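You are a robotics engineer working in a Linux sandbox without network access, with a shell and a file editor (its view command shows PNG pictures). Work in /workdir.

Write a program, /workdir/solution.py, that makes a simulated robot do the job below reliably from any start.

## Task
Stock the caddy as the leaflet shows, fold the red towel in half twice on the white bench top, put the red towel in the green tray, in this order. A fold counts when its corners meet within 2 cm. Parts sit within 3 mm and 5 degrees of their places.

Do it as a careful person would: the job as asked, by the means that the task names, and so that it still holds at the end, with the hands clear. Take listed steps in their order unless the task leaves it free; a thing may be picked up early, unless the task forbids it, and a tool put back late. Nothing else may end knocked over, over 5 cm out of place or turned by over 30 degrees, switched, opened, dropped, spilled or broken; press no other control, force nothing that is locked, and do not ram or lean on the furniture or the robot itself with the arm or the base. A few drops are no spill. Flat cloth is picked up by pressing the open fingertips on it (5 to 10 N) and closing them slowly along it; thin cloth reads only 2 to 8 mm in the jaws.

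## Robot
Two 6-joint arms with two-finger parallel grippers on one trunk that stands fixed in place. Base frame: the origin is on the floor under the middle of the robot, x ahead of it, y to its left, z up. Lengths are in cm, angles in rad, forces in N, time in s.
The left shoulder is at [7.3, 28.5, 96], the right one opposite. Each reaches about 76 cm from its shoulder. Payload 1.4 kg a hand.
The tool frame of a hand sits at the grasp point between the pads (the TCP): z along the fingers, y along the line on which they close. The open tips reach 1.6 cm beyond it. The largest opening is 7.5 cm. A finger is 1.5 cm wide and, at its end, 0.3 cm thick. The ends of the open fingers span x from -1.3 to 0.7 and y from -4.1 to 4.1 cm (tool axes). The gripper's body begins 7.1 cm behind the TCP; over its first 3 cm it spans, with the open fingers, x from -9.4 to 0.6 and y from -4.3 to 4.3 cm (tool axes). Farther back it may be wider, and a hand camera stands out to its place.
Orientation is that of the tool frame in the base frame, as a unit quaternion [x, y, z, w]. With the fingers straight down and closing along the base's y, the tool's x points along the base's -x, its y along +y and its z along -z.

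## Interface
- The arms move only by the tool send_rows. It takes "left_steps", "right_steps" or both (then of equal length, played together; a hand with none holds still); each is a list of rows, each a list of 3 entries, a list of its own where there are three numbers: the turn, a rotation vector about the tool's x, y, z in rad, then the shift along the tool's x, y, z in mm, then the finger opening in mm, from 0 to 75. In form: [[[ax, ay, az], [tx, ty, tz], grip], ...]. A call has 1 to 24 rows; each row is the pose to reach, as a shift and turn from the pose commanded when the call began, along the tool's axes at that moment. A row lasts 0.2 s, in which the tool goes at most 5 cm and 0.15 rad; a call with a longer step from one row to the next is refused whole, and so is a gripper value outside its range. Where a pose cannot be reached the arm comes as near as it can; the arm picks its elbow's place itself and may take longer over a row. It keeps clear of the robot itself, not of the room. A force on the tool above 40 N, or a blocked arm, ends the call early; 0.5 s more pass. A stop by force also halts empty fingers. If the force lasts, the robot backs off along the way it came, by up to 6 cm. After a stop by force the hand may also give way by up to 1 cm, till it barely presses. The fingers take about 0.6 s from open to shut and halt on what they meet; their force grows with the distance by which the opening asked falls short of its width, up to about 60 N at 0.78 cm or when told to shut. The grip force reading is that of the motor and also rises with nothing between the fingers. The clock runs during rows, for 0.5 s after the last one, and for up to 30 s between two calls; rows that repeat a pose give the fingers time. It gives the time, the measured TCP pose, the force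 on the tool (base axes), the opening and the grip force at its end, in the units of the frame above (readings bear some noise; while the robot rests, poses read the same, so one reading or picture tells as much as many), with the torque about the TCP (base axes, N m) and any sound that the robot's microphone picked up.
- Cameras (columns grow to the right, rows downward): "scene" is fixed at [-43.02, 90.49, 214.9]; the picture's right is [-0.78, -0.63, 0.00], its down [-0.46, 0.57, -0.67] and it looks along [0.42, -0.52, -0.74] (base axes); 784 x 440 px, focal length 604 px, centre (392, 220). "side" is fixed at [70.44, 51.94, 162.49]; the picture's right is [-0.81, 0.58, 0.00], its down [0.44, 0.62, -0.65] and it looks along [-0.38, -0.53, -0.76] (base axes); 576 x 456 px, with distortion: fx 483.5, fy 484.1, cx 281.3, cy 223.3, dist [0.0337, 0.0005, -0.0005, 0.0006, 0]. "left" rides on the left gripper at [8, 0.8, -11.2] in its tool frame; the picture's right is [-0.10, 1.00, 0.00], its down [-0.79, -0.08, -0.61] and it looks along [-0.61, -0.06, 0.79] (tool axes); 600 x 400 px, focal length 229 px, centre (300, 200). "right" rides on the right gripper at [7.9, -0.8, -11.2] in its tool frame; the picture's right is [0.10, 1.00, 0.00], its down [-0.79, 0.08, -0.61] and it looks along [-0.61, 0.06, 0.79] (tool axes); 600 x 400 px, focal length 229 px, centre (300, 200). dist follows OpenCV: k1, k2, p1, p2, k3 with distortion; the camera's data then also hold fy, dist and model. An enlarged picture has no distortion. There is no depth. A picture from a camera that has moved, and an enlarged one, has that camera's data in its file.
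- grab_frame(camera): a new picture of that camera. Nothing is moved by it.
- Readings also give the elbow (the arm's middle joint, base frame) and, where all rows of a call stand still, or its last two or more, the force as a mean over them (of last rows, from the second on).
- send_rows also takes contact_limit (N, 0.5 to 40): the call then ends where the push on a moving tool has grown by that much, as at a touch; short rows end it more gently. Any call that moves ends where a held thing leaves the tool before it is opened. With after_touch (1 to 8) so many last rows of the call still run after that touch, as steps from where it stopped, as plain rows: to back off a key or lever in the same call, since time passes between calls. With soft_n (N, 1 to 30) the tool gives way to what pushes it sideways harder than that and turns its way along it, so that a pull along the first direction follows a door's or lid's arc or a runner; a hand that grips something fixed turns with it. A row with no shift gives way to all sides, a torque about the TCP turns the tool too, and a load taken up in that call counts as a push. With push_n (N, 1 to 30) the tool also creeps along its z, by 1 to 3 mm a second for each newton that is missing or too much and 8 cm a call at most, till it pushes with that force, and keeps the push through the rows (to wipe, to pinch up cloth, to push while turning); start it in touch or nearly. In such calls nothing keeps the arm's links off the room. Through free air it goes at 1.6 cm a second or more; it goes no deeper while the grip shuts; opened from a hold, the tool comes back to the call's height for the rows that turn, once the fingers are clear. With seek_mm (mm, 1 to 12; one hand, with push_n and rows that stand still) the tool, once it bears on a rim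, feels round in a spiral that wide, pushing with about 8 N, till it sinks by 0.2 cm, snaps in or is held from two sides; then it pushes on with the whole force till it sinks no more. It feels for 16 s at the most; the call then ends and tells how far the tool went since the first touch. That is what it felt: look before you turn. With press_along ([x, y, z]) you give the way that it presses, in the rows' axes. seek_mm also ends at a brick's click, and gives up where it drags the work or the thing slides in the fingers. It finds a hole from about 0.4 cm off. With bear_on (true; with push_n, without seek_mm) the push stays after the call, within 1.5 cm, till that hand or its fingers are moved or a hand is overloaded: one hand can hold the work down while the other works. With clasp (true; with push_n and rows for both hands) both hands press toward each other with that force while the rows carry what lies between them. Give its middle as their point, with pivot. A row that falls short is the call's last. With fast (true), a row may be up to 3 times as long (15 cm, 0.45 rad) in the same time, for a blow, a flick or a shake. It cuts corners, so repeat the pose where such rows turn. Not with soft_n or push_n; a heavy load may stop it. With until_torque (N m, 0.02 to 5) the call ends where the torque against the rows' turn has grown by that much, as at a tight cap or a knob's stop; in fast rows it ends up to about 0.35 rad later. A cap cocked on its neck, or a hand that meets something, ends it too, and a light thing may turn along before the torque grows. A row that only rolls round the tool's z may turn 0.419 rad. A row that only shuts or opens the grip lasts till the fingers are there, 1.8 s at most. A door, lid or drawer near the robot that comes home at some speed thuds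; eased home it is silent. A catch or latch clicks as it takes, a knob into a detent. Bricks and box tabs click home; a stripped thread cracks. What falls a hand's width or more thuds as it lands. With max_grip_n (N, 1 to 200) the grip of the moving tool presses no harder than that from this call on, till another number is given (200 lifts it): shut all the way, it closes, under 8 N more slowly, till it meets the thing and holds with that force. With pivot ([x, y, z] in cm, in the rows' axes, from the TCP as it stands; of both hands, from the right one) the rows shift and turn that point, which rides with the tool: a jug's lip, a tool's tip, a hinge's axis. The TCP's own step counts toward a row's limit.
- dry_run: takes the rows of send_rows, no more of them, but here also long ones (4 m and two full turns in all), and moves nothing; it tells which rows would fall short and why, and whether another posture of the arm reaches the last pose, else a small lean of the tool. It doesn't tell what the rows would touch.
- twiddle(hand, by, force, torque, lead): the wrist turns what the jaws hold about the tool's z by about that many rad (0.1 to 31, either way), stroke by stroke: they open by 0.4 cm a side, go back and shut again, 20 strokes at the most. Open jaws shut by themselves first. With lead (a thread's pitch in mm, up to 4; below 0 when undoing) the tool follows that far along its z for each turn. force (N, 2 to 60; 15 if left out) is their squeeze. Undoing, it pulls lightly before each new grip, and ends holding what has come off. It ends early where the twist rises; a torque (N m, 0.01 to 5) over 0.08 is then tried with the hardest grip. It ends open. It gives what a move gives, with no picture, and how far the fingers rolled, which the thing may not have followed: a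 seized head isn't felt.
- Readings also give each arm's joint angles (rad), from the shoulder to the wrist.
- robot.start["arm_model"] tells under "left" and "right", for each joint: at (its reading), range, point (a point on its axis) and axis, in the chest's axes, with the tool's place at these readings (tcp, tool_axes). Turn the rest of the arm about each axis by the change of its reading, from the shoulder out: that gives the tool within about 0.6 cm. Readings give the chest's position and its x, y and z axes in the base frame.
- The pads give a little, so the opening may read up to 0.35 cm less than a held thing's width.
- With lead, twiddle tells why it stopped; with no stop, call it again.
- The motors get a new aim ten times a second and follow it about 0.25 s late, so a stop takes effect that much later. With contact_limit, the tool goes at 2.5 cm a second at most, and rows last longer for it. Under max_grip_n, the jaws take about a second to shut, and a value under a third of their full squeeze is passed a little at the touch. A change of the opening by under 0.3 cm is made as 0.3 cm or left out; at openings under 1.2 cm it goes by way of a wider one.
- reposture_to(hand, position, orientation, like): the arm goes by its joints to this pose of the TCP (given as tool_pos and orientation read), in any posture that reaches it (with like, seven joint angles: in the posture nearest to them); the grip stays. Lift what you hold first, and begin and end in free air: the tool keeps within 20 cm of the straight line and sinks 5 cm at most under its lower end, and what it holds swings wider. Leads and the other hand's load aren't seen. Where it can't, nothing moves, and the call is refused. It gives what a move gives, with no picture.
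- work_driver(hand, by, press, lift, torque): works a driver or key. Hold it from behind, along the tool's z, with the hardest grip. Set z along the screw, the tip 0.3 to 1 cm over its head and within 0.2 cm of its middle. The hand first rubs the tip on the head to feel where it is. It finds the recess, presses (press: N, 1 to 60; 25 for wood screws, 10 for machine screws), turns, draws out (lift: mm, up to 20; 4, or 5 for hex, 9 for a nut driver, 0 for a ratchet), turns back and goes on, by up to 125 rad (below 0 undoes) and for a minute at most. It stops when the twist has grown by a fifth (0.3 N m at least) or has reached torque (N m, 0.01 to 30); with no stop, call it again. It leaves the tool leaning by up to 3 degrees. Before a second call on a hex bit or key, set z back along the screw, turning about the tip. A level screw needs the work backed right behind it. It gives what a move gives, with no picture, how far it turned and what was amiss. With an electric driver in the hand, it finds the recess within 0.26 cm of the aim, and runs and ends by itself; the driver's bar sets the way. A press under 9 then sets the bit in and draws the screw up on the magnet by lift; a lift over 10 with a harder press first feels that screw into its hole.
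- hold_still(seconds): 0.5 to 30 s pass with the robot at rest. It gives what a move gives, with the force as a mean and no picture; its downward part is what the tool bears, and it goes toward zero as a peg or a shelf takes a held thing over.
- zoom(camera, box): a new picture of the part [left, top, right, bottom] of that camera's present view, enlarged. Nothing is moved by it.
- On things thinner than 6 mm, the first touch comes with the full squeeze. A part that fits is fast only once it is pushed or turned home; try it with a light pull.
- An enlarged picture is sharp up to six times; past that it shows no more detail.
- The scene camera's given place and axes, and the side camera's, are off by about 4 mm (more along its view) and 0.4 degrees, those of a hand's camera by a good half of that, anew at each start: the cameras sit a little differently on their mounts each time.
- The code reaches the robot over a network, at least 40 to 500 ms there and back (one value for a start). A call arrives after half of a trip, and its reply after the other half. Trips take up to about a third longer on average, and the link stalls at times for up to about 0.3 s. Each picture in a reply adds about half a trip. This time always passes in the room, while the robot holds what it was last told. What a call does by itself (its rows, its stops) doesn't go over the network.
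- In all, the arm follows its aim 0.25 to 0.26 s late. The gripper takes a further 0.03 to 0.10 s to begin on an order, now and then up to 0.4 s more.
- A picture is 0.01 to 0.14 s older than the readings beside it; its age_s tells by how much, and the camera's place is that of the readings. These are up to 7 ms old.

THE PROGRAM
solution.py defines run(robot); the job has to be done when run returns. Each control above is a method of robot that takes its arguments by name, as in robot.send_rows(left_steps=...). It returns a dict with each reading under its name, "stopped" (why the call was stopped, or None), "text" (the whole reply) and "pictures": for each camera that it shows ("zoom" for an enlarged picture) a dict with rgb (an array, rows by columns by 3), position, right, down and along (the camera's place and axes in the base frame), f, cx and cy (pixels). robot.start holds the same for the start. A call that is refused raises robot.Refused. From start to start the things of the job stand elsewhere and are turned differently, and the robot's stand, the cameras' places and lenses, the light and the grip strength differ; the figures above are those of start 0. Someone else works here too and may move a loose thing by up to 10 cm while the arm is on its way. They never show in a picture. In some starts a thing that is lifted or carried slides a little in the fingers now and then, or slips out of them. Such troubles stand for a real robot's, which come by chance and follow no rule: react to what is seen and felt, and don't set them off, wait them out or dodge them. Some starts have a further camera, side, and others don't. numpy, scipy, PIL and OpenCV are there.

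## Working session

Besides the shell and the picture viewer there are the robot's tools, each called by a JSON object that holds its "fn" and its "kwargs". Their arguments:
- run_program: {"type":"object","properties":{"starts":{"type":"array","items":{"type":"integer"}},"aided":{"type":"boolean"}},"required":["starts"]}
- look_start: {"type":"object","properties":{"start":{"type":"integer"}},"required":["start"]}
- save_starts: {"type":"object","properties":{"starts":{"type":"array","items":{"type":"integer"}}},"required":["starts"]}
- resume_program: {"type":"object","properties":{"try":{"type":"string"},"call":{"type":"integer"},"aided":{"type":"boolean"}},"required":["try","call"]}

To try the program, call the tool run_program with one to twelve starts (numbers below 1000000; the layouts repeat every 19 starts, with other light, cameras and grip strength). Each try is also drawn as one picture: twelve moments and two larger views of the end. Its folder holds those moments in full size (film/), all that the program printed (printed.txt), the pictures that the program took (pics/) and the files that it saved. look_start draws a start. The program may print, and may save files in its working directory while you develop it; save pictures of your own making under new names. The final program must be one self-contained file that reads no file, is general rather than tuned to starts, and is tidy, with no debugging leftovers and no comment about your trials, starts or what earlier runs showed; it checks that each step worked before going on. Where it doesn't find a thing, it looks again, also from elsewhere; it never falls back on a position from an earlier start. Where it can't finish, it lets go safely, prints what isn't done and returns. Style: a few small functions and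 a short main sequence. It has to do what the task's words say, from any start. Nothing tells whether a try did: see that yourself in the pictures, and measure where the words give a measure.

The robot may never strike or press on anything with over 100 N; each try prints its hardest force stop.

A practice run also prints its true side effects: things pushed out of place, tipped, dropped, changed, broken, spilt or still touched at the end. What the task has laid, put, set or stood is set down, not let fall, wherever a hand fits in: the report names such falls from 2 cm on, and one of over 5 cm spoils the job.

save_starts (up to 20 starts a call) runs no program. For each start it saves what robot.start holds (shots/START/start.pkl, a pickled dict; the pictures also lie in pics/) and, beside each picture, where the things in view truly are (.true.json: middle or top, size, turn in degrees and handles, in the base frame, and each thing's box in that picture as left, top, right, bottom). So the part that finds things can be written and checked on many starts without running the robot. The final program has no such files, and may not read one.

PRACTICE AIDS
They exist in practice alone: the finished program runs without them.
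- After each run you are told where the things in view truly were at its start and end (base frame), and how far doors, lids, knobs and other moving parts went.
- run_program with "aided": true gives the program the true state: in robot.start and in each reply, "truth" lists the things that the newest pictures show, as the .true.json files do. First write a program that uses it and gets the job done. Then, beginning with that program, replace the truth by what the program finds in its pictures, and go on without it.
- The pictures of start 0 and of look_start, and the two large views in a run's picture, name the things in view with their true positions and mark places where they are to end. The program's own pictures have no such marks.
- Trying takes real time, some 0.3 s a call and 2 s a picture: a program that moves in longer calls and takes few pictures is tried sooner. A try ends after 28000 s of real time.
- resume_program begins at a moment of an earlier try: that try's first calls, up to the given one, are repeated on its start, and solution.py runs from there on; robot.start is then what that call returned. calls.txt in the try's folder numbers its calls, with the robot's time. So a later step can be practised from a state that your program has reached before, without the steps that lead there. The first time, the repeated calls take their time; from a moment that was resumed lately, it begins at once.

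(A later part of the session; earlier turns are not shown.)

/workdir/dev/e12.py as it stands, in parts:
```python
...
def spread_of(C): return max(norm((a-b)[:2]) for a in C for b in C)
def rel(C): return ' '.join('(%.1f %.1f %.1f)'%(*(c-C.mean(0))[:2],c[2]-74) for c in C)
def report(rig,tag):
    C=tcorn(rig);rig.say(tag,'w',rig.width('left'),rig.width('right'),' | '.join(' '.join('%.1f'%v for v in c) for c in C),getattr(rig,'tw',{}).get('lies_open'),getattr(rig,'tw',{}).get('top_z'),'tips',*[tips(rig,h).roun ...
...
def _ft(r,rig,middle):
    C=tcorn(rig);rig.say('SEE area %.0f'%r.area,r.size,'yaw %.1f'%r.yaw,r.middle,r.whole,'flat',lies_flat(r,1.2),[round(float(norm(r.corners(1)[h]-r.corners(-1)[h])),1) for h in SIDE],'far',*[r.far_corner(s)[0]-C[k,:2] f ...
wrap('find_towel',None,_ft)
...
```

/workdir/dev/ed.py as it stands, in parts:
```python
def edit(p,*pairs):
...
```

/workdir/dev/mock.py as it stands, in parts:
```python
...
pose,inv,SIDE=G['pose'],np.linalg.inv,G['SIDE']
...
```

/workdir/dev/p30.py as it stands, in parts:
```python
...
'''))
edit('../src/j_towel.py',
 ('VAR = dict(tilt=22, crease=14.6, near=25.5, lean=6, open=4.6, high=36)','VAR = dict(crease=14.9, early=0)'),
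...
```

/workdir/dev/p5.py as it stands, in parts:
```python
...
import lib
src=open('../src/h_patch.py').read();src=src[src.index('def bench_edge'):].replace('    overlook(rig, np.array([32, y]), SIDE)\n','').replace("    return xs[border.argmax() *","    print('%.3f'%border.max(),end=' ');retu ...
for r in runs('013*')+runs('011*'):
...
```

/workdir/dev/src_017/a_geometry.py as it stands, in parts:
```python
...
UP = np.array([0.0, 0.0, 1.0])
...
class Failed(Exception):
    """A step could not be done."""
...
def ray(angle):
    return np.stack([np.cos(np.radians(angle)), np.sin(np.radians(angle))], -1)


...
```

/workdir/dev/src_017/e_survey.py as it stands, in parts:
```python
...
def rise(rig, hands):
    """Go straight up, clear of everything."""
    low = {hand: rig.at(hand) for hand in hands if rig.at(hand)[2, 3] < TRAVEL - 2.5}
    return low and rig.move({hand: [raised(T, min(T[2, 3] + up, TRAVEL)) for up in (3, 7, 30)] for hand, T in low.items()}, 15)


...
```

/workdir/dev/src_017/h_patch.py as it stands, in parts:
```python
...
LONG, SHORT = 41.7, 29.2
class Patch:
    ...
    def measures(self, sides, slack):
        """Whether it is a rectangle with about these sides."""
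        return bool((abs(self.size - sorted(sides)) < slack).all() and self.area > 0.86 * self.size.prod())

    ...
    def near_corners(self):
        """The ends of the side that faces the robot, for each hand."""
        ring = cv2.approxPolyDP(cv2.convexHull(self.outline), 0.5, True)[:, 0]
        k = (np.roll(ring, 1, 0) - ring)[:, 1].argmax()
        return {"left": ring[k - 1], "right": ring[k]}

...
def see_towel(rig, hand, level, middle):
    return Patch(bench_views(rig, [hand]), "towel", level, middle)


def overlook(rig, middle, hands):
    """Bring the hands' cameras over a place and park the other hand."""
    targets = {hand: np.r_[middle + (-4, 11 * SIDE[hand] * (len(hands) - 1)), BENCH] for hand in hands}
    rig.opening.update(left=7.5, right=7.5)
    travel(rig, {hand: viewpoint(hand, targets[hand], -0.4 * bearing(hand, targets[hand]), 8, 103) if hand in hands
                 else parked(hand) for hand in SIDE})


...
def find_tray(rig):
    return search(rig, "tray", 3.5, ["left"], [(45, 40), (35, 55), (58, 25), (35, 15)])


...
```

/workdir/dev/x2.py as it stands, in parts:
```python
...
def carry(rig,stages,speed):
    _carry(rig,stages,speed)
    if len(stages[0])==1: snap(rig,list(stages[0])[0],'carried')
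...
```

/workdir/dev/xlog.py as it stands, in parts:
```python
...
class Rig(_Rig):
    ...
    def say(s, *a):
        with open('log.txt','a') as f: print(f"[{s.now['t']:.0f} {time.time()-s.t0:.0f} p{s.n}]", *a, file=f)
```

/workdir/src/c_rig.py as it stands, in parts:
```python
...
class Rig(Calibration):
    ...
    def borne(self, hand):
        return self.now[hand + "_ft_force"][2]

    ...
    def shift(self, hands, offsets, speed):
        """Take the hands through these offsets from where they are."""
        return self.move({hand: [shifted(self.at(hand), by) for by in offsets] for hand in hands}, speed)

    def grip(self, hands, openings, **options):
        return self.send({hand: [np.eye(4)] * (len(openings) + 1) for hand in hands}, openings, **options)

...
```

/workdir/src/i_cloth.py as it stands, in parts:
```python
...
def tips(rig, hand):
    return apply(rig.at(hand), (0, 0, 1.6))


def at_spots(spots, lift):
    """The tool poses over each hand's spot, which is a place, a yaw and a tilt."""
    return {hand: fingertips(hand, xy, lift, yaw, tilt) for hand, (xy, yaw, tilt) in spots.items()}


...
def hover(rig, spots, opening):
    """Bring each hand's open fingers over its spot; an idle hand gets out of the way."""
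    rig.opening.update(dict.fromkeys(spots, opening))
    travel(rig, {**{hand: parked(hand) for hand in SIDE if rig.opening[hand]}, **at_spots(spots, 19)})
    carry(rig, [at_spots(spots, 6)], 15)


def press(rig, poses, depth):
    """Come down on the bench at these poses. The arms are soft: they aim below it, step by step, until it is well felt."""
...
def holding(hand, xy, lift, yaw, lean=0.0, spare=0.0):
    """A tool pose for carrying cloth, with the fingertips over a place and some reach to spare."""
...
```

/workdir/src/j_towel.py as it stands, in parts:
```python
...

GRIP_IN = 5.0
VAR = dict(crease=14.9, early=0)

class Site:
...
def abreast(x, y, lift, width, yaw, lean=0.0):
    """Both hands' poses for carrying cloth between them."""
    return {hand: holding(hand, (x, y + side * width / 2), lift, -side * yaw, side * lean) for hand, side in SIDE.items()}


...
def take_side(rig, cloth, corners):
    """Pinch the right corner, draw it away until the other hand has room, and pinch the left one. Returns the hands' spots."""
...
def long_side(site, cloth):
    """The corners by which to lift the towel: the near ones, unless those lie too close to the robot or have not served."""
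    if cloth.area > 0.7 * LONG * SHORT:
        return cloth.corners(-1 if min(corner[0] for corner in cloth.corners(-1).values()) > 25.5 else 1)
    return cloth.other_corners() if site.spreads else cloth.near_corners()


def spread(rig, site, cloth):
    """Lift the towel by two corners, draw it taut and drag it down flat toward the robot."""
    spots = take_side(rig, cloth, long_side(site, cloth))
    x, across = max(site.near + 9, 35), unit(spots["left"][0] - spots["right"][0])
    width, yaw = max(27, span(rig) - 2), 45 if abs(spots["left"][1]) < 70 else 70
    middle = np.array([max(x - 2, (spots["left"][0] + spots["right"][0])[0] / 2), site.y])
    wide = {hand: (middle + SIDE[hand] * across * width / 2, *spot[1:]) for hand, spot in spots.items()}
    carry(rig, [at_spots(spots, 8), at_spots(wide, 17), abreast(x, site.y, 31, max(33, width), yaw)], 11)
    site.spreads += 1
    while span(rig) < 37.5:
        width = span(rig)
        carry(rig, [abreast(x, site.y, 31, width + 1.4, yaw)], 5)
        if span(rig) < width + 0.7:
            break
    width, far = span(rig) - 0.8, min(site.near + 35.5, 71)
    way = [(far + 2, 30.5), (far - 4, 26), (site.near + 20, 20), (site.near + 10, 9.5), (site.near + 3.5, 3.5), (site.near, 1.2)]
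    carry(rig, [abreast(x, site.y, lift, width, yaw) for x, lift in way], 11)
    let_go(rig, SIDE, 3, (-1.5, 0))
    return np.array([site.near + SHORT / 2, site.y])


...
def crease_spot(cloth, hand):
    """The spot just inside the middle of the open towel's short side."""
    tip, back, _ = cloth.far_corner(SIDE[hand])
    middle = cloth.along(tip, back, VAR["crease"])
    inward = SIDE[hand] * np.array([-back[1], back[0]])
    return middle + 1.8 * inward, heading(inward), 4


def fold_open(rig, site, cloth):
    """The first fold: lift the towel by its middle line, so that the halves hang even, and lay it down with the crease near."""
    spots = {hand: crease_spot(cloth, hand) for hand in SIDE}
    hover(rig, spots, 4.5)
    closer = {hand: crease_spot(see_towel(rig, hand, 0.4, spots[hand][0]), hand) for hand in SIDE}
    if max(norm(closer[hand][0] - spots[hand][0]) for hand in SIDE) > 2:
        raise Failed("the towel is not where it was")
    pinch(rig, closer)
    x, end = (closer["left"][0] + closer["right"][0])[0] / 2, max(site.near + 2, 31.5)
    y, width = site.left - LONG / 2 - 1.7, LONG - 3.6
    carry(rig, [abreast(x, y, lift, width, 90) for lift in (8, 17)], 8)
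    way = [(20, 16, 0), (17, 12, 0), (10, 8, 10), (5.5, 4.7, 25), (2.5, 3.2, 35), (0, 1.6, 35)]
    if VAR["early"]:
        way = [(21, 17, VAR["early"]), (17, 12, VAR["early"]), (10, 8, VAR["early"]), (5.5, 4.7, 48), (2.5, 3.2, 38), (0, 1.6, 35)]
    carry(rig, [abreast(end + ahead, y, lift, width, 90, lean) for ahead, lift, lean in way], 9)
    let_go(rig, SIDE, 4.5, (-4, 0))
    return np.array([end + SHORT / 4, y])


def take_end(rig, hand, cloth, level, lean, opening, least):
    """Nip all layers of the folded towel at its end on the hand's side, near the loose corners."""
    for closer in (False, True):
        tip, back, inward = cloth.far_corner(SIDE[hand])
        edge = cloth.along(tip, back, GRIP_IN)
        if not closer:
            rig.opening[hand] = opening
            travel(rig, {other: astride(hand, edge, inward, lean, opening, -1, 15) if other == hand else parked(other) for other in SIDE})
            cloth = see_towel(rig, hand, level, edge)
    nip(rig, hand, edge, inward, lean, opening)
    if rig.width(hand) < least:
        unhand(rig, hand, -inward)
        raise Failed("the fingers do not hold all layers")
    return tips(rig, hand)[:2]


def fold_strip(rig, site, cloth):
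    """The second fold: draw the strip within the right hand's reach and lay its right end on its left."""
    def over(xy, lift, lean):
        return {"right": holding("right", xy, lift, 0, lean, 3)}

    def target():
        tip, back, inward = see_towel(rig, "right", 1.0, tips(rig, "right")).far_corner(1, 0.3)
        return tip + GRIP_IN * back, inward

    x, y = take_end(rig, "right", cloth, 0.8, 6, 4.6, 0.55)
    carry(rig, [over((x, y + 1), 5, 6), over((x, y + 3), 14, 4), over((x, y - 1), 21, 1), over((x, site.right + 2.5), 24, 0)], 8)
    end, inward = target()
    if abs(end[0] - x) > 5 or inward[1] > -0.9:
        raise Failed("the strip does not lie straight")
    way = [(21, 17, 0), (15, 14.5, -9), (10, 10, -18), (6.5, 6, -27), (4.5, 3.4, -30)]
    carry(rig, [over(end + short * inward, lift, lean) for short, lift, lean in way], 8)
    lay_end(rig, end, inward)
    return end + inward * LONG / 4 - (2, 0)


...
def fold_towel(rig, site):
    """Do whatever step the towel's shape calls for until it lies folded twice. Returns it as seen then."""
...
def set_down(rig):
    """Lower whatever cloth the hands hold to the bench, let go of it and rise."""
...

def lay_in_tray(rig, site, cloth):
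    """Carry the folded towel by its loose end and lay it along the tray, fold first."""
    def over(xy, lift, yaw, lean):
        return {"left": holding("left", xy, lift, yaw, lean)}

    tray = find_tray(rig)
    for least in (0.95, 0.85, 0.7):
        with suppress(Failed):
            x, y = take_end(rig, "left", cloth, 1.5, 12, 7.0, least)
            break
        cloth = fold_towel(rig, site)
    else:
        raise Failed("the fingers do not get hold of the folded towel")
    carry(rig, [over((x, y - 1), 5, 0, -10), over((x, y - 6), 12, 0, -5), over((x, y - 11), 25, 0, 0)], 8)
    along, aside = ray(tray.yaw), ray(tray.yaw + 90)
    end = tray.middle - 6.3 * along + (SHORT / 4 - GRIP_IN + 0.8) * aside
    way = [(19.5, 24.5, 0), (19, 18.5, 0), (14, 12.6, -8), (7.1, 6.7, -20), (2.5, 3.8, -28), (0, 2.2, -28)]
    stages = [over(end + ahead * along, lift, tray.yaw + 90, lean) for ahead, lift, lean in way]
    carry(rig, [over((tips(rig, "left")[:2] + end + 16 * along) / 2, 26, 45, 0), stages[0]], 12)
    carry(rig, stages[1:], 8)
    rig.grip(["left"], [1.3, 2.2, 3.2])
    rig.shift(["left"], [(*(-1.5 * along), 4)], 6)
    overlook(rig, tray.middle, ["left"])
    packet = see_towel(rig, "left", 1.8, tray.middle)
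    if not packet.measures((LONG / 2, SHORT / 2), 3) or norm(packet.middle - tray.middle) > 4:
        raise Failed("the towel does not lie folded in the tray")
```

```bash
cd /workdir && cp -r src dev/src_021 && cd dev && cat > p40.py <<'EOF'
from ed import edit
edit('../src/h_patch.py',("cv2.approxPolyDP(cv2.convexHull(self.outline), 0.5, True)","cv2.approxPolyDP(cv2.convexHull(self.outline), 1.2, True)"))
edit('../src/j_towel.py',
('GRIP_IN = 5.0\nVAR = dict(crease=14.9, early=0)','VAR = dict(grip=5.0, shift=(-0.3, 0.5), roll=0, first=0, last=-28)'),
('VAR["crease"]','SHORT / 2 + 0.3'),
(('    if VAR["early"]:','    carry(rig, [abreast(end + ahead'),''),
('def take_end(rig, hand, cloth, level, lean, opening, least):','def take_end(rig, hand, cloth, level, lean, opening, least, grip_in):'),
('edge = cloth.along(tip, back, GRIP_IN)','edge = cloth.along(tip, back, grip_in)'),
('return tip + GRIP_IN * back, inward','return tip + VAR["grip"] * back + VAR["shift"], inward'),
('0.8, 6, 4.6, 0.55)','0.8, 6, 4.6, 0.55, VAR["grip"])'),
(('def lay_in_tray(',None),'''def over(xy, lift, yaw, lean):
    return {"left": holding("left", xy, lift, yaw, lean)}


def lift_packet(rig, site, cloth):
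    """Lift the folded towel by the middle of its loose end, until it hangs free. Returns where it was taken."""
    for least in (0.95, 0.85, 0.7):
        with suppress(Failed):
            x, y = take_end(rig, "left", cloth, 1.5, 12, 7.0, least, SHORT / 4 + 0.3)
            break
        cloth = fold_towel(rig, site)
    else:
        raise Failed("the fingers do not get hold of the folded towel")
    carry(rig, [over((x, y - 1), 5, 0, -10), over((x, y - 6), 12, 0, -5), over((x, y - 11), 25, 0, 0)], 8)
    return np.array([x, y])


def lay_packet(rig, end, yaw, floor):
    """Lay the hanging towel down fold first, so that it reaches out from the held end in this direction."""
    along, first, last = ray(yaw), VAR["first"], VAR["last"]
    way = [(19.5, 24.5, first), (19, 18.1, first), (14, 12.2, min(first, -8)), (7.1, 6.3, min(first, -20)), (2.5, 3.4, last), (0, 1.8, last)]
    stages = [over(end + ahead * along, floor + lift, yaw + 90, lean) for ahead, lift, lean in way]
    carry(rig, [over((tips(rig, "left")[:2] + end + 16 * along) / 2, 26, (yaw + 90) / 2, 0), stages[0]], 12)
    carry(rig, stages[1:], 8)
    rig.grip(["left"], [1.3, 2.2, 3.2])
    rig.shift(["left"], [(*(-1.5 * along), 4)], 6)


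def relay(rig, site, cloth):
    """Let the folded towel hang for a moment, which evens its layers, and lay it back."""
    lay_packet(rig, lift_packet(rig, site, cloth), -90, 0)
    return cloth.middle


def lay_in_tray(rig, site, cloth):
    """Carry the folded towel by its loose end and lay it along the tray, fold first."""
    tray = find_tray(rig)
    lift_packet(rig, site, cloth)
    lay_packet(rig, tray.middle - 6.3 * ray(tray.yaw), tray.yaw, 0.4)
    overlook(rig, tray.middle, ["left"])
    packet = see_towel(rig, "left", 1.8, tray.middle)
    if not packet.measures((LONG / 2, SHORT / 2), 3) or norm(packet.middle - tray.middle) > 4:
        raise Failed("the towel does not lie folded in the tray")
'''),
('''    spots = take_side(rig, cloth, long_side(site, cloth))
''','''    corners = long_side(site, cloth)
    site.spreads += 0.5
    spots = take_side(rig, cloth, corners)
'''),
('    site.spreads += 1\n','    site.spreads += 0.5\n'),
('if site.spreads else cloth.near_corners()','if site.spreads >= 1 else cloth.near_corners()'),
('''    def over(xy, lift, lean):
        return {"right": holding("right", xy, lift, 0, lean, 3)}

    def target():''','''    def over(xy, lift, lean):
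        return {"right": holding("right", xy, lift, 0, lean, 3)}

    def target():'''),
)
EOF
PYTHONPATH=. python3 p40.py && cat > x3.py <<'EOF'
def roll(rig, middle, by):
    x, y = middle[0] - SHORT / 4 + 4.5, middle[1]
    spots = {hand: (np.array([x, y + side * (LONG / 2 - 2.5)]), -side * 90, 4) for hand, side in SIDE.items()}
    hover(rig, spots, 2.0)
    poses = at_spots(spots, 0.5)
    press(rig, poses, 0.6)
    a = {h: tips(rig, h) for h in SIDE}
    report(rig, '  rollpress')
    rig.shift(SIDE, [(-by, 0, 0)], 3)
    rig.say('  rolled', *[tips(rig, h) - a[h] for h in SIDE], rig.borne('left'), rig.borne('right'))
    rig.shift(SIDE, [UP * 4], 6)
    rise(rig, SIDE)
    C = report(rig, '  afterroll'); rig.say('F1b', by, (C[1]-C[0]).round(1), (C[2]-C[3]).round(1))
_fo = fold_open
def fold_open(rig, site, cloth):
    m = _fo(rig, site, cloth)
    if VAR['roll']: roll(rig, m, VAR['roll'])
    return m
_lt = lay_in_tray
def lay_in_tray(rig, site, cloth):
    for first, last in VAR['chain']:
        VAR.update(first=first, last=last); rig.tag = 'relay'
        try: m = relay(rig, site, cloth)
        except Failed as e: rig.say('FAIL relay', e); set_down(rig); m = cloth.middle
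        cloth = fold_towel(rig, site)
        C = report(rig, '<relay'); rig.say('R %.1f' % spread_of(C), (first, last), rel(C), 'yaw %.1f' % cloth.yaw, cloth.size)
    VAR.update(first=0, last=-28)
    _lt(rig, site, cloth)
def variant(i): return dict(grip=[5.0, 7.3][i % 2], roll=[0, 1.0, 1.5][i % 3], chain=[[(0, -28), (0, -28)], [(-25, -28), (0, -45)], [(0, -45), (-25, -28)]][i // 4 % 3])
EOF
./build.sh dev/xlog.py dev/tab.py dev/wr.py dev/e12.py dev/x3.py && timeout 550 python3 mock.py "[18,2]" 2>&1 | tail -20
```

```text
1851 solution.py
[227 1 p0] FAIL lay_in_tray the towel does not lie folded in the tray w 7.5 7.5 22.1 9.0 74.3 | 36.6 13.9 74.3 | 48.4 10.4 76.9 | 27.1 -5.3 74.3 0.34 79.9 tips
[227 1 p0] DONE
[236 1 p0] FAIL lay_in_tray the towel does not lie folded in the tray w 7.5 7.5 46.8 23.9 74.3 | 59.9 18.4 74.3 | 68.4 6.9 76.8 | 41.1 3.7 74.3 0.37 79.5 tips
[236 1 p0] DONE
===== 18
Not done: putting the towel in the tray; the towel does not lie folded in the tray.
===== 2
Not done: putting the towel in the tray; the towel does not lie folded in the tray.
```

```bash
cd /workdir && cat src/g_stock.py src/f_plan.py
```

```text
# ---------------------------------------------------------------- stocking the caddy

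ASIDES = (None, 0, 0.25, -0.25, None, 0)


class Held:
    """A thing in the right hand. Its pose in the tool's frame is followed by its label, should it slide or swing."""

    def __init__(self, rig, name, at):
        self.rig, self.name, self.width, self.stood = rig, name, rig.width("right"), at
        T = inv(rig.at("right")) @ at
        axis, grip = T[:3, 2 if name in STACKS else 0], apply(T, UP * GRIP_HEIGHT[name])
        squared = unit(axis * ([1, 0, 1] if name in STACKS else [0, 1, 0]))
        self.pose = self.first = shifted(turned(T, np.cross(axis, squared), grip), (0, -grip[1], 0))
        if name in STACKS:
            self.before = rig.look("right", hull(name, self.at(), 1.0))
            radius, _, top, *_ = STACKS[name][0]
            facing = heading(apply(inv(self.at()), self.before.T[:3, 3]))
            z, angle = np.moveaxis(grid(np.arange(0.3, top, 0.1), facing + np.linspace(-55, 55, 24)), -1, 0)
            self.label = apply(self.first, np.dstack([radius * ray(angle), z]))

    def at(self):
        return self.rig.at("right") @ self.pose

    def pattern(self, view, slip, blur):
        uv = view.project(apply(view.T @ inv(self.rig.mounts["right"]) @ slip, self.label))
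        patch = view.sample(view.tones, uv)
        fine = cv2.GaussianBlur(patch, (0, 0), blur) - cv2.GaussianBlur(patch, (0, 0), 3 * blur + 3)
        return unit((np.tanh(6 * fine) * view.clear(uv)[..., None]).ravel())

    def slip(self, view):
        """How the label has moved in the tool's frame since the thing was gripped."""
        down = -self.first[:3, 2]
        ways = np.array([down, np.cross([0, 1, 0], down), [0, 1, 0]])
        before = {blur: self.pattern(self.before, np.eye(4), blur) for blur in (2.0, 0.8)}

        def moved(x):
            return pose(x[1:] @ ways, (0, x[0], 0))

        def cost(x, blur):
            return 0.02 * np.log1p(np.sum((x / [0.1, 0.6, 0.3, 0.1]) ** 2)) - before[blur] @ self.pattern(view, moved(x), blur)

        coarse = sorted(grid(np.arange(-0.45, 0.46, 0.05), np.arange(-0.6, 3, 0.2), [0], [0]).reshape(-1, 4), key=lambda x: cost(x, 2.0))
        simplex = np.r_[np.zeros((1, 4)), np.diag([0.03, 0.1, 0.1, 0.05])]
        best = min((optimize.minimize(cost, x, 0.8, "Nelder-Mead", options={"initial_simplex": x + simplex, "xatol": 0.004})
                    for x in [np.zeros(4)] + coarse[:5]), key=lambda result: result.fun)
        return moved(best.x * (best.fun < -0.4))

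    def measure(self, view):
        """Find it in a picture; if the fingers are at another width, it has slid until its neck or cap caught."""
        guesses = [self.slip(view) @ self.first if self.name in STACKS else self.first]
        if abs(self.rig.width("right") - self.width) > 0.25:
            guesses += [self.first @ pose((0, 0, -down)) for down in np.arange(1, 7, 0.4)]
        prior = np.diag(np.square([0.015, 0.025, 0.015, 0.25, 0.2, 0.25]))
        fits = [fit_outline(view, item_outline(self.name, guess), self.rig.at("right"), prior, 0.4) for guess in guesses]
        guess, (x, _, share) = max(zip(guesses, fits), key=lambda option: option[1][2])
        self.pose = pose(x[3:], x[:3]) @ guess if share > 0.35 else guesses[0]


def stands_near(view, name, T, span):
    """The pose of a thing if it stands within a span of this one, else None."""
    axis = np.arange(-span, span + 0.1, 0.4)
    fits = fit_standing(view, name, T), search_item([view], name, T[:2, 3] + grid(axis, axis).reshape(-1, 2), 3)
    found, score = max(fits, key=lambda fit: fit[1])
    return found if score > 0.5 else None


def look_again(rig, name, T):
    """Where a thing stands now, seen from a little farther off; None if it is not near its old pose."""
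    travel(rig, {"right": viewpoint("right", T[:3, 3], 0, 12, TRAVEL)})
    return stands_near(rig.look("right", hull(name, T, 6)), name, T, 4)


def take(rig, name, things):
    """Grip a thing where it stands. Returns it as held, or None if it was not there."""
    grasp = plan_grasp(rig, name, things)
    above = within_reach("right", raised(grasp, BENCH + height(name) + 3.5))
    rig.opening["right"] = thickness(name) + 1.8
    if travel(rig, {"right": within_reach("right", raised(above, TRAVEL))}) or rig.move({"right": [above]}):
        return None
    found = stands_near(rig.look("right", hull(name, things[name], 2.5)), name, things[name], 1.6)
    if found is None:
        found = look_again(rig, name, things[name])
        if found is None or norm((found - things[name])[:2, 3]) > 1.6:
            return None
        rig.move({"right": [within_reach("right", raised(above, TRAVEL))]}, by_joints=True)
    turn = 0 if name in STACKS else (heading(found[:, 0]) - heading(things[name][:, 0]) + 90) % 180 - 90
    grasp = shifted(turned(grasp, UP * np.radians(turn), things[name][:3, 3]), (found - things[name])[:3, 3])
    things[name] = found
    for z in (BENCH + height(name) + 2.2, grasp[2, 3] + 1, grasp[2, 3]):
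        if rig.move({"right": [within_reach("right", raised(grasp, z))]}, 8):
            return None
    rig.grip(["right"], [0], max_grip_n=40)
    if abs(rig.width("right") - thickness(name)) > 0.5:
        rig.grip(["right"], [thickness(name) + 1.8])
        return None
    return Held(rig, name, found)


def sight(rig, held, filled):
    """Look past the held thing at the caddy and measure both. Tells whether the caddy is where it was."""
    near = apply(seat(rig, held.name, 0), grid([-6, 6], [-6, 6], [0]).reshape(-1, 3))
    for nudge in (0.1, 0.3):
        view = rig.look("right", np.r_[hull(held.name, held.at(), 0.5), near])
        free = view.free.copy()
        view.hide(hull(held.name, held.at(), 0.3))
        hide_stock(rig, view, filled)
        if rig.learn(view, nudge=nudge) > 0.5:
            view.free = free
            held.measure(view)
            return True
    return False


def over_pocket(rig, held, aim, z):
    """The tool pose, turned about as the aim is, that has the held thing's foot at a height over its pocket's rim."""
    at = seat(rig, held.name, z)
    step = 1 if held.name in STACKS else 180
    options = [at @ pose(turn=UP * np.radians(turn)) @ inv(held.pose) for turn in range(0, 360, step)]
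    T = max(options, key=lambda T: np.trace(T[:3, :3].T @ aim[:3, :3]))
    return within_reach("right", T, pivot=at[:3, 3])


def foot(rig, held):
    return apply(inv(seat(rig, held.name, 0)) @ held.at(), (0, 0, 0))


def lower_in(rig, held, aim):
    """Lower the held thing by steps, straight into its pocket."""
    for z in (1.5, 0.9, 0.4, -0.3, -0.7):
        if rig.move({"right": [over_pocket(rig, held, aim, z)]}, 5) or foot(rig, held)[2] < -0.7:
            break


def tip_in(rig, held, aim, aside, others):
    """Dip the thing's near edge into the pocket, draw it back against the pocket's wall and stand it up there."""
    upright, radius = over_pocket(rig, held, aim, 0), POCKETS[held.name][2] or SLOT[1]
    across = unit(upright[:3, 1] * [1, 1, 0])
    ahead = np.cross(across, UP)
    edge = seat(rig, held.name, 0)[:3, 3] - radius * ahead

    def at(tip, far, side, z):
        return shifted(turned(upright, -tip * across, edge), far * ahead + (aside + side) * across + z * UP)

    tip = min(0.55 / radius, 0.32)
    while tip > 0.1 and (clearance(rig, at(tip, 0, 0, -0.5), held.width, others) < 0 or not reachable("right", at(tip, 0.5, 0, 1.5))):
        tip -= 0.03
    if not any(rig.move({"right": [at(tip, 0.5, 0, z)]}, 5) for z in (1.5, 0.7, 0.1)):
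        slide = [at(tip, 0.5 - 1.3 * t, 0.3 * np.sin(4 * np.pi * t), -1.1) for t in np.linspace(0, 1, 13)]
        rig.send({"right": [rig.at("right")] + slide + [at(tip * t, -0.2 - 0.6 * t, 0, -1.3) for t in np.linspace(1, 0, 9)]})


def push_home(rig, held):
    """Push the held thing to the pocket's floor if its foot has entered. Tells whether it is there."""
    left = foot(rig, held)[2] + POCKET_DEPTH
    if left < POCKET_DEPTH - 0.5:
        rig.send({"right": [rig.read("right"), shifted(rig.read("right"), -UP * (left + 0.1))]})
    return foot(rig, held)[2] < 0.9 - POCKET_DEPTH


def approach(rig, held, aim, filled):
    """Bring the held thing close over its pocket. Tells whether the caddy is where it was."""
    if norm(foot(rig, held)[:2]) > 2 or angle_between(rig.at("right"), aim) > 30:
        pocket = seat(rig, held.name, 0)[:3, 3]
        turn = np.clip(heading(-aim[:, 0]) - bearing("right", pocket), -35, 35)
        travel(rig, {"right": viewpoint("right", pocket - [3, 0, 0], turn, 18, TRAVEL + 2)})
        if not rig.holds("right") or not sight(rig, held, filled):
            return False
        travel(rig, {"right": within_reach("right", raised(over_pocket(rig, held, aim, 0), TRAVEL))})
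    rig.move({"right": [over_pocket(rig, held, aim, 2.8)]}, 10)
    rig.move({"right": [over_pocket(rig, held, aim, 2.1)]}, 5)
    return rig.holds("right") and sight(rig, held, filled)


def put_in(rig, held, things, filled):
    """Carry the held thing to its pocket and set it in. Tells whether it went in."""
    name = held.name
    others = {other: T for other, T in things.items() if other != name}
    aim = None
    for aside in ASIDES:
        if aim is None:
            _, aim = best_pose(rig, name, seat(rig, name), inv(held.pose), thickness(name) + 0.8, others, 5)
        if aim is None or not rig.holds("right"):
            return False
        if not approach(rig, held, aim, filled):
            if rig.holds("right"):
                refind_caddy(rig, things, filled)
            aim = None
            continue
        if aside is None:
            lower_in(rig, held, aim)
        else:
            tip_in(rig, held, aim, aside, others)
        if push_home(rig, held):
            rig.grip(["right"], [thickness(name) + 1.0] * 2)
            return True
        rig.shift(["right"], [UP * 4], 8)
    return False


def refind_caddy(rig, things, filled):
    travel(rig, {"right": parked("right")})
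    find_caddy(rig, filled)
    for turn in (30, -20):
        travel(rig, {"right": viewpoint("right", rig.caddy()[:3, 3], turn, 20, 101)})
        learn_from_caddy(rig, "right", filled)
    things.update({name: seat(rig, name) for name in filled})


def is_seated(rig, name):
    """Rise from a pocket and see, from there or from beside it, whether its thing stands in it."""
    T, prior = seat(rig, name), np.diag(np.square([0.05, 0.05, 0.02, 0.3, 0.3, 0.5]))
    rise(rig, ["right"])
    for turn in (None, 30, -30):
        if turn:
            travel(rig, {"right": viewpoint("right", T[:3, 3], turn, 20, TRAVEL + 2)})
        x, _, share = fit_outline(rig.look("right", hull(name, T, 2.0)), item_outline(name), T, prior, 0.5)
        if share > 0.35 and norm(x[3:]) < 0.8 and norm(x[:2]) < 0.12:
            return True
    return False


def put_back(rig, held):
    """Stand the held thing gently where it was taken."""
    T = held.stood @ inv(held.pose)
    travel(rig, {"right": within_reach("right", raised(T, TRAVEL))})
    for up, speed in ((3, 10), (-0.3, 3)):
        rig.move({"right": [within_reach("right", shifted(T, UP * up), pivot=held.stood[:3, 3])]}, speed)
    rig.grip(["right"], [thickness(held.name) + 1.8] * 2)


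def stock(rig, name, things, filled):
    """One try at taking a thing to its pocket. Tells whether it now stands there."""
    held = take(rig, name, things) if name in things else None
    if held is None:
        return False
    try:
        return put_in(rig, held, things, filled) and is_seated(rig, name)
    finally:
        if rig.holds("right"):
            put_back(rig, held)


def stock_caddy(rig, names=POCKETS):
    things, filled = survey(rig, list(POCKETS)), []
    for name in names:
        for _ in range(4):
            if stock(rig, name, things, filled):
                break
            rise(rig, ["right"])
            rig.opening["right"] = 7.5
            things = {**survey(rig, [other for other in POCKETS if other not in filled]),
                      **{other: things[other] for other in filled}}
        else:
            raise Failed(f"the {name} thing is not in its pocket")
        things[name] = seat(rig, name)
        filled.append(name)


# ---------------------------------------------------------------- planning a grasp

PLATE = (pose((4, 0, 0)), (12, 45), 0, 86.0)
POST = {hand: (FOOT[hand], (0, 0), 7.0, 5.0) for hand in SIDE}


def clearance(rig, T, opening, things):
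    """How near the right hand comes to the things, the caddy, the robot's plate and the room behind and beside them."""
    points, caddy = apply(T, hand_points("right", opening)), rig.caddy()
    boxes = [solid for name, at in things.items() for solid in solids(name, at)]
    boxes += [PLATE, POST["right"], (caddy, CADDY[:2], 0, 0)]
    wrist = apply(T, np.negative(TCP))
    arm = np.r_[points, [wrist + [*(12 * ray(bearing("right", wrist))), 0] @ np.diag([T[2, 2] ** 2] * 3)]]
    behind = caddy[0, 3] + 12 + 0.5 * (arm[:, 2] - BENCH) - arm[:, 0]
    beside = arm[:, 1] - (caddy[1, 3] - 33)
    return min(behind.min(), beside.min(), *(gap(points, *box).min() for box in boxes))


def merit(rig, T, opening, things):
    """How good a tool pose is: clear of things first, with an easy wrist second."""
    q = joints("right", T)
    return min(clearance(rig, T, opening, things), 1.5) - 0.06 * q[5] ** 2 - 0.1 * (q[4] - np.pi / 2) ** 2


def best_pose(rig, name, at, hold, opening, things, rise=0.0):
    """The best tool pose for a thing that is at a pose and is held so; a round thing may be turned any way."""
    best = -np.inf, None
    for turn in range(0, 360, 10 if name in STACKS else 180):
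        upright = at @ pose(turn=UP * np.radians(turn)) @ hold
        try:
            above = within_reach("right", shifted(upright, UP * rise), 0 if name in STACKS else 20, at[:3, 3], [0])
            T = within_reach("right", shifted(above, -UP * rise), 0 if name in STACKS else 6, at[:3, 3], [0])
        except Failed:
            continue
        score = merit(rig, T, opening, things) - 0.05 * angle_between(T, upright)
        best = max(best, (score, T), key=lambda option: option[0])
    return best


def grip_on(name, tilt):
    """The tool's pose in a thing's frame. A tall thing is held short, clear of the palm, and lower by a well tilted hand."""
    tall = height(name) > 10
    return tool((0, 0, GRIP_HEIGHT[name] - tall * (tilt > 40)), 90, tilt) @ pose((0, 0, -0.6 * tall))


def plan_grasp(rig, name, things):
    """The tool pose at which to take a thing so that it can also be put in its pocket."""
    others = {other: at for other, at in things.items() if other != name}
    best = -np.inf, None
    for tilt in range(0, 57, 7):
        hold = grip_on(name, tilt)
        take, T = best_pose(rig, name, things[name], hold, thickness(name) + 1.8, others, 3)
        put, _ = best_pose(rig, name, seat(rig, name), hold, thickness(name) + 0.8, others, 5)
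        score = min(take, put) + 0.3 * max(take, put) - 0.01 * abs(tilt - (21 if name in STACKS else 10))
        best = max(best, (score, T), key=lambda option: option[0])
    if best[0] < -1.0:
        raise Failed(f"the hand has no room to take the {name} thing")
    return best[1]
```

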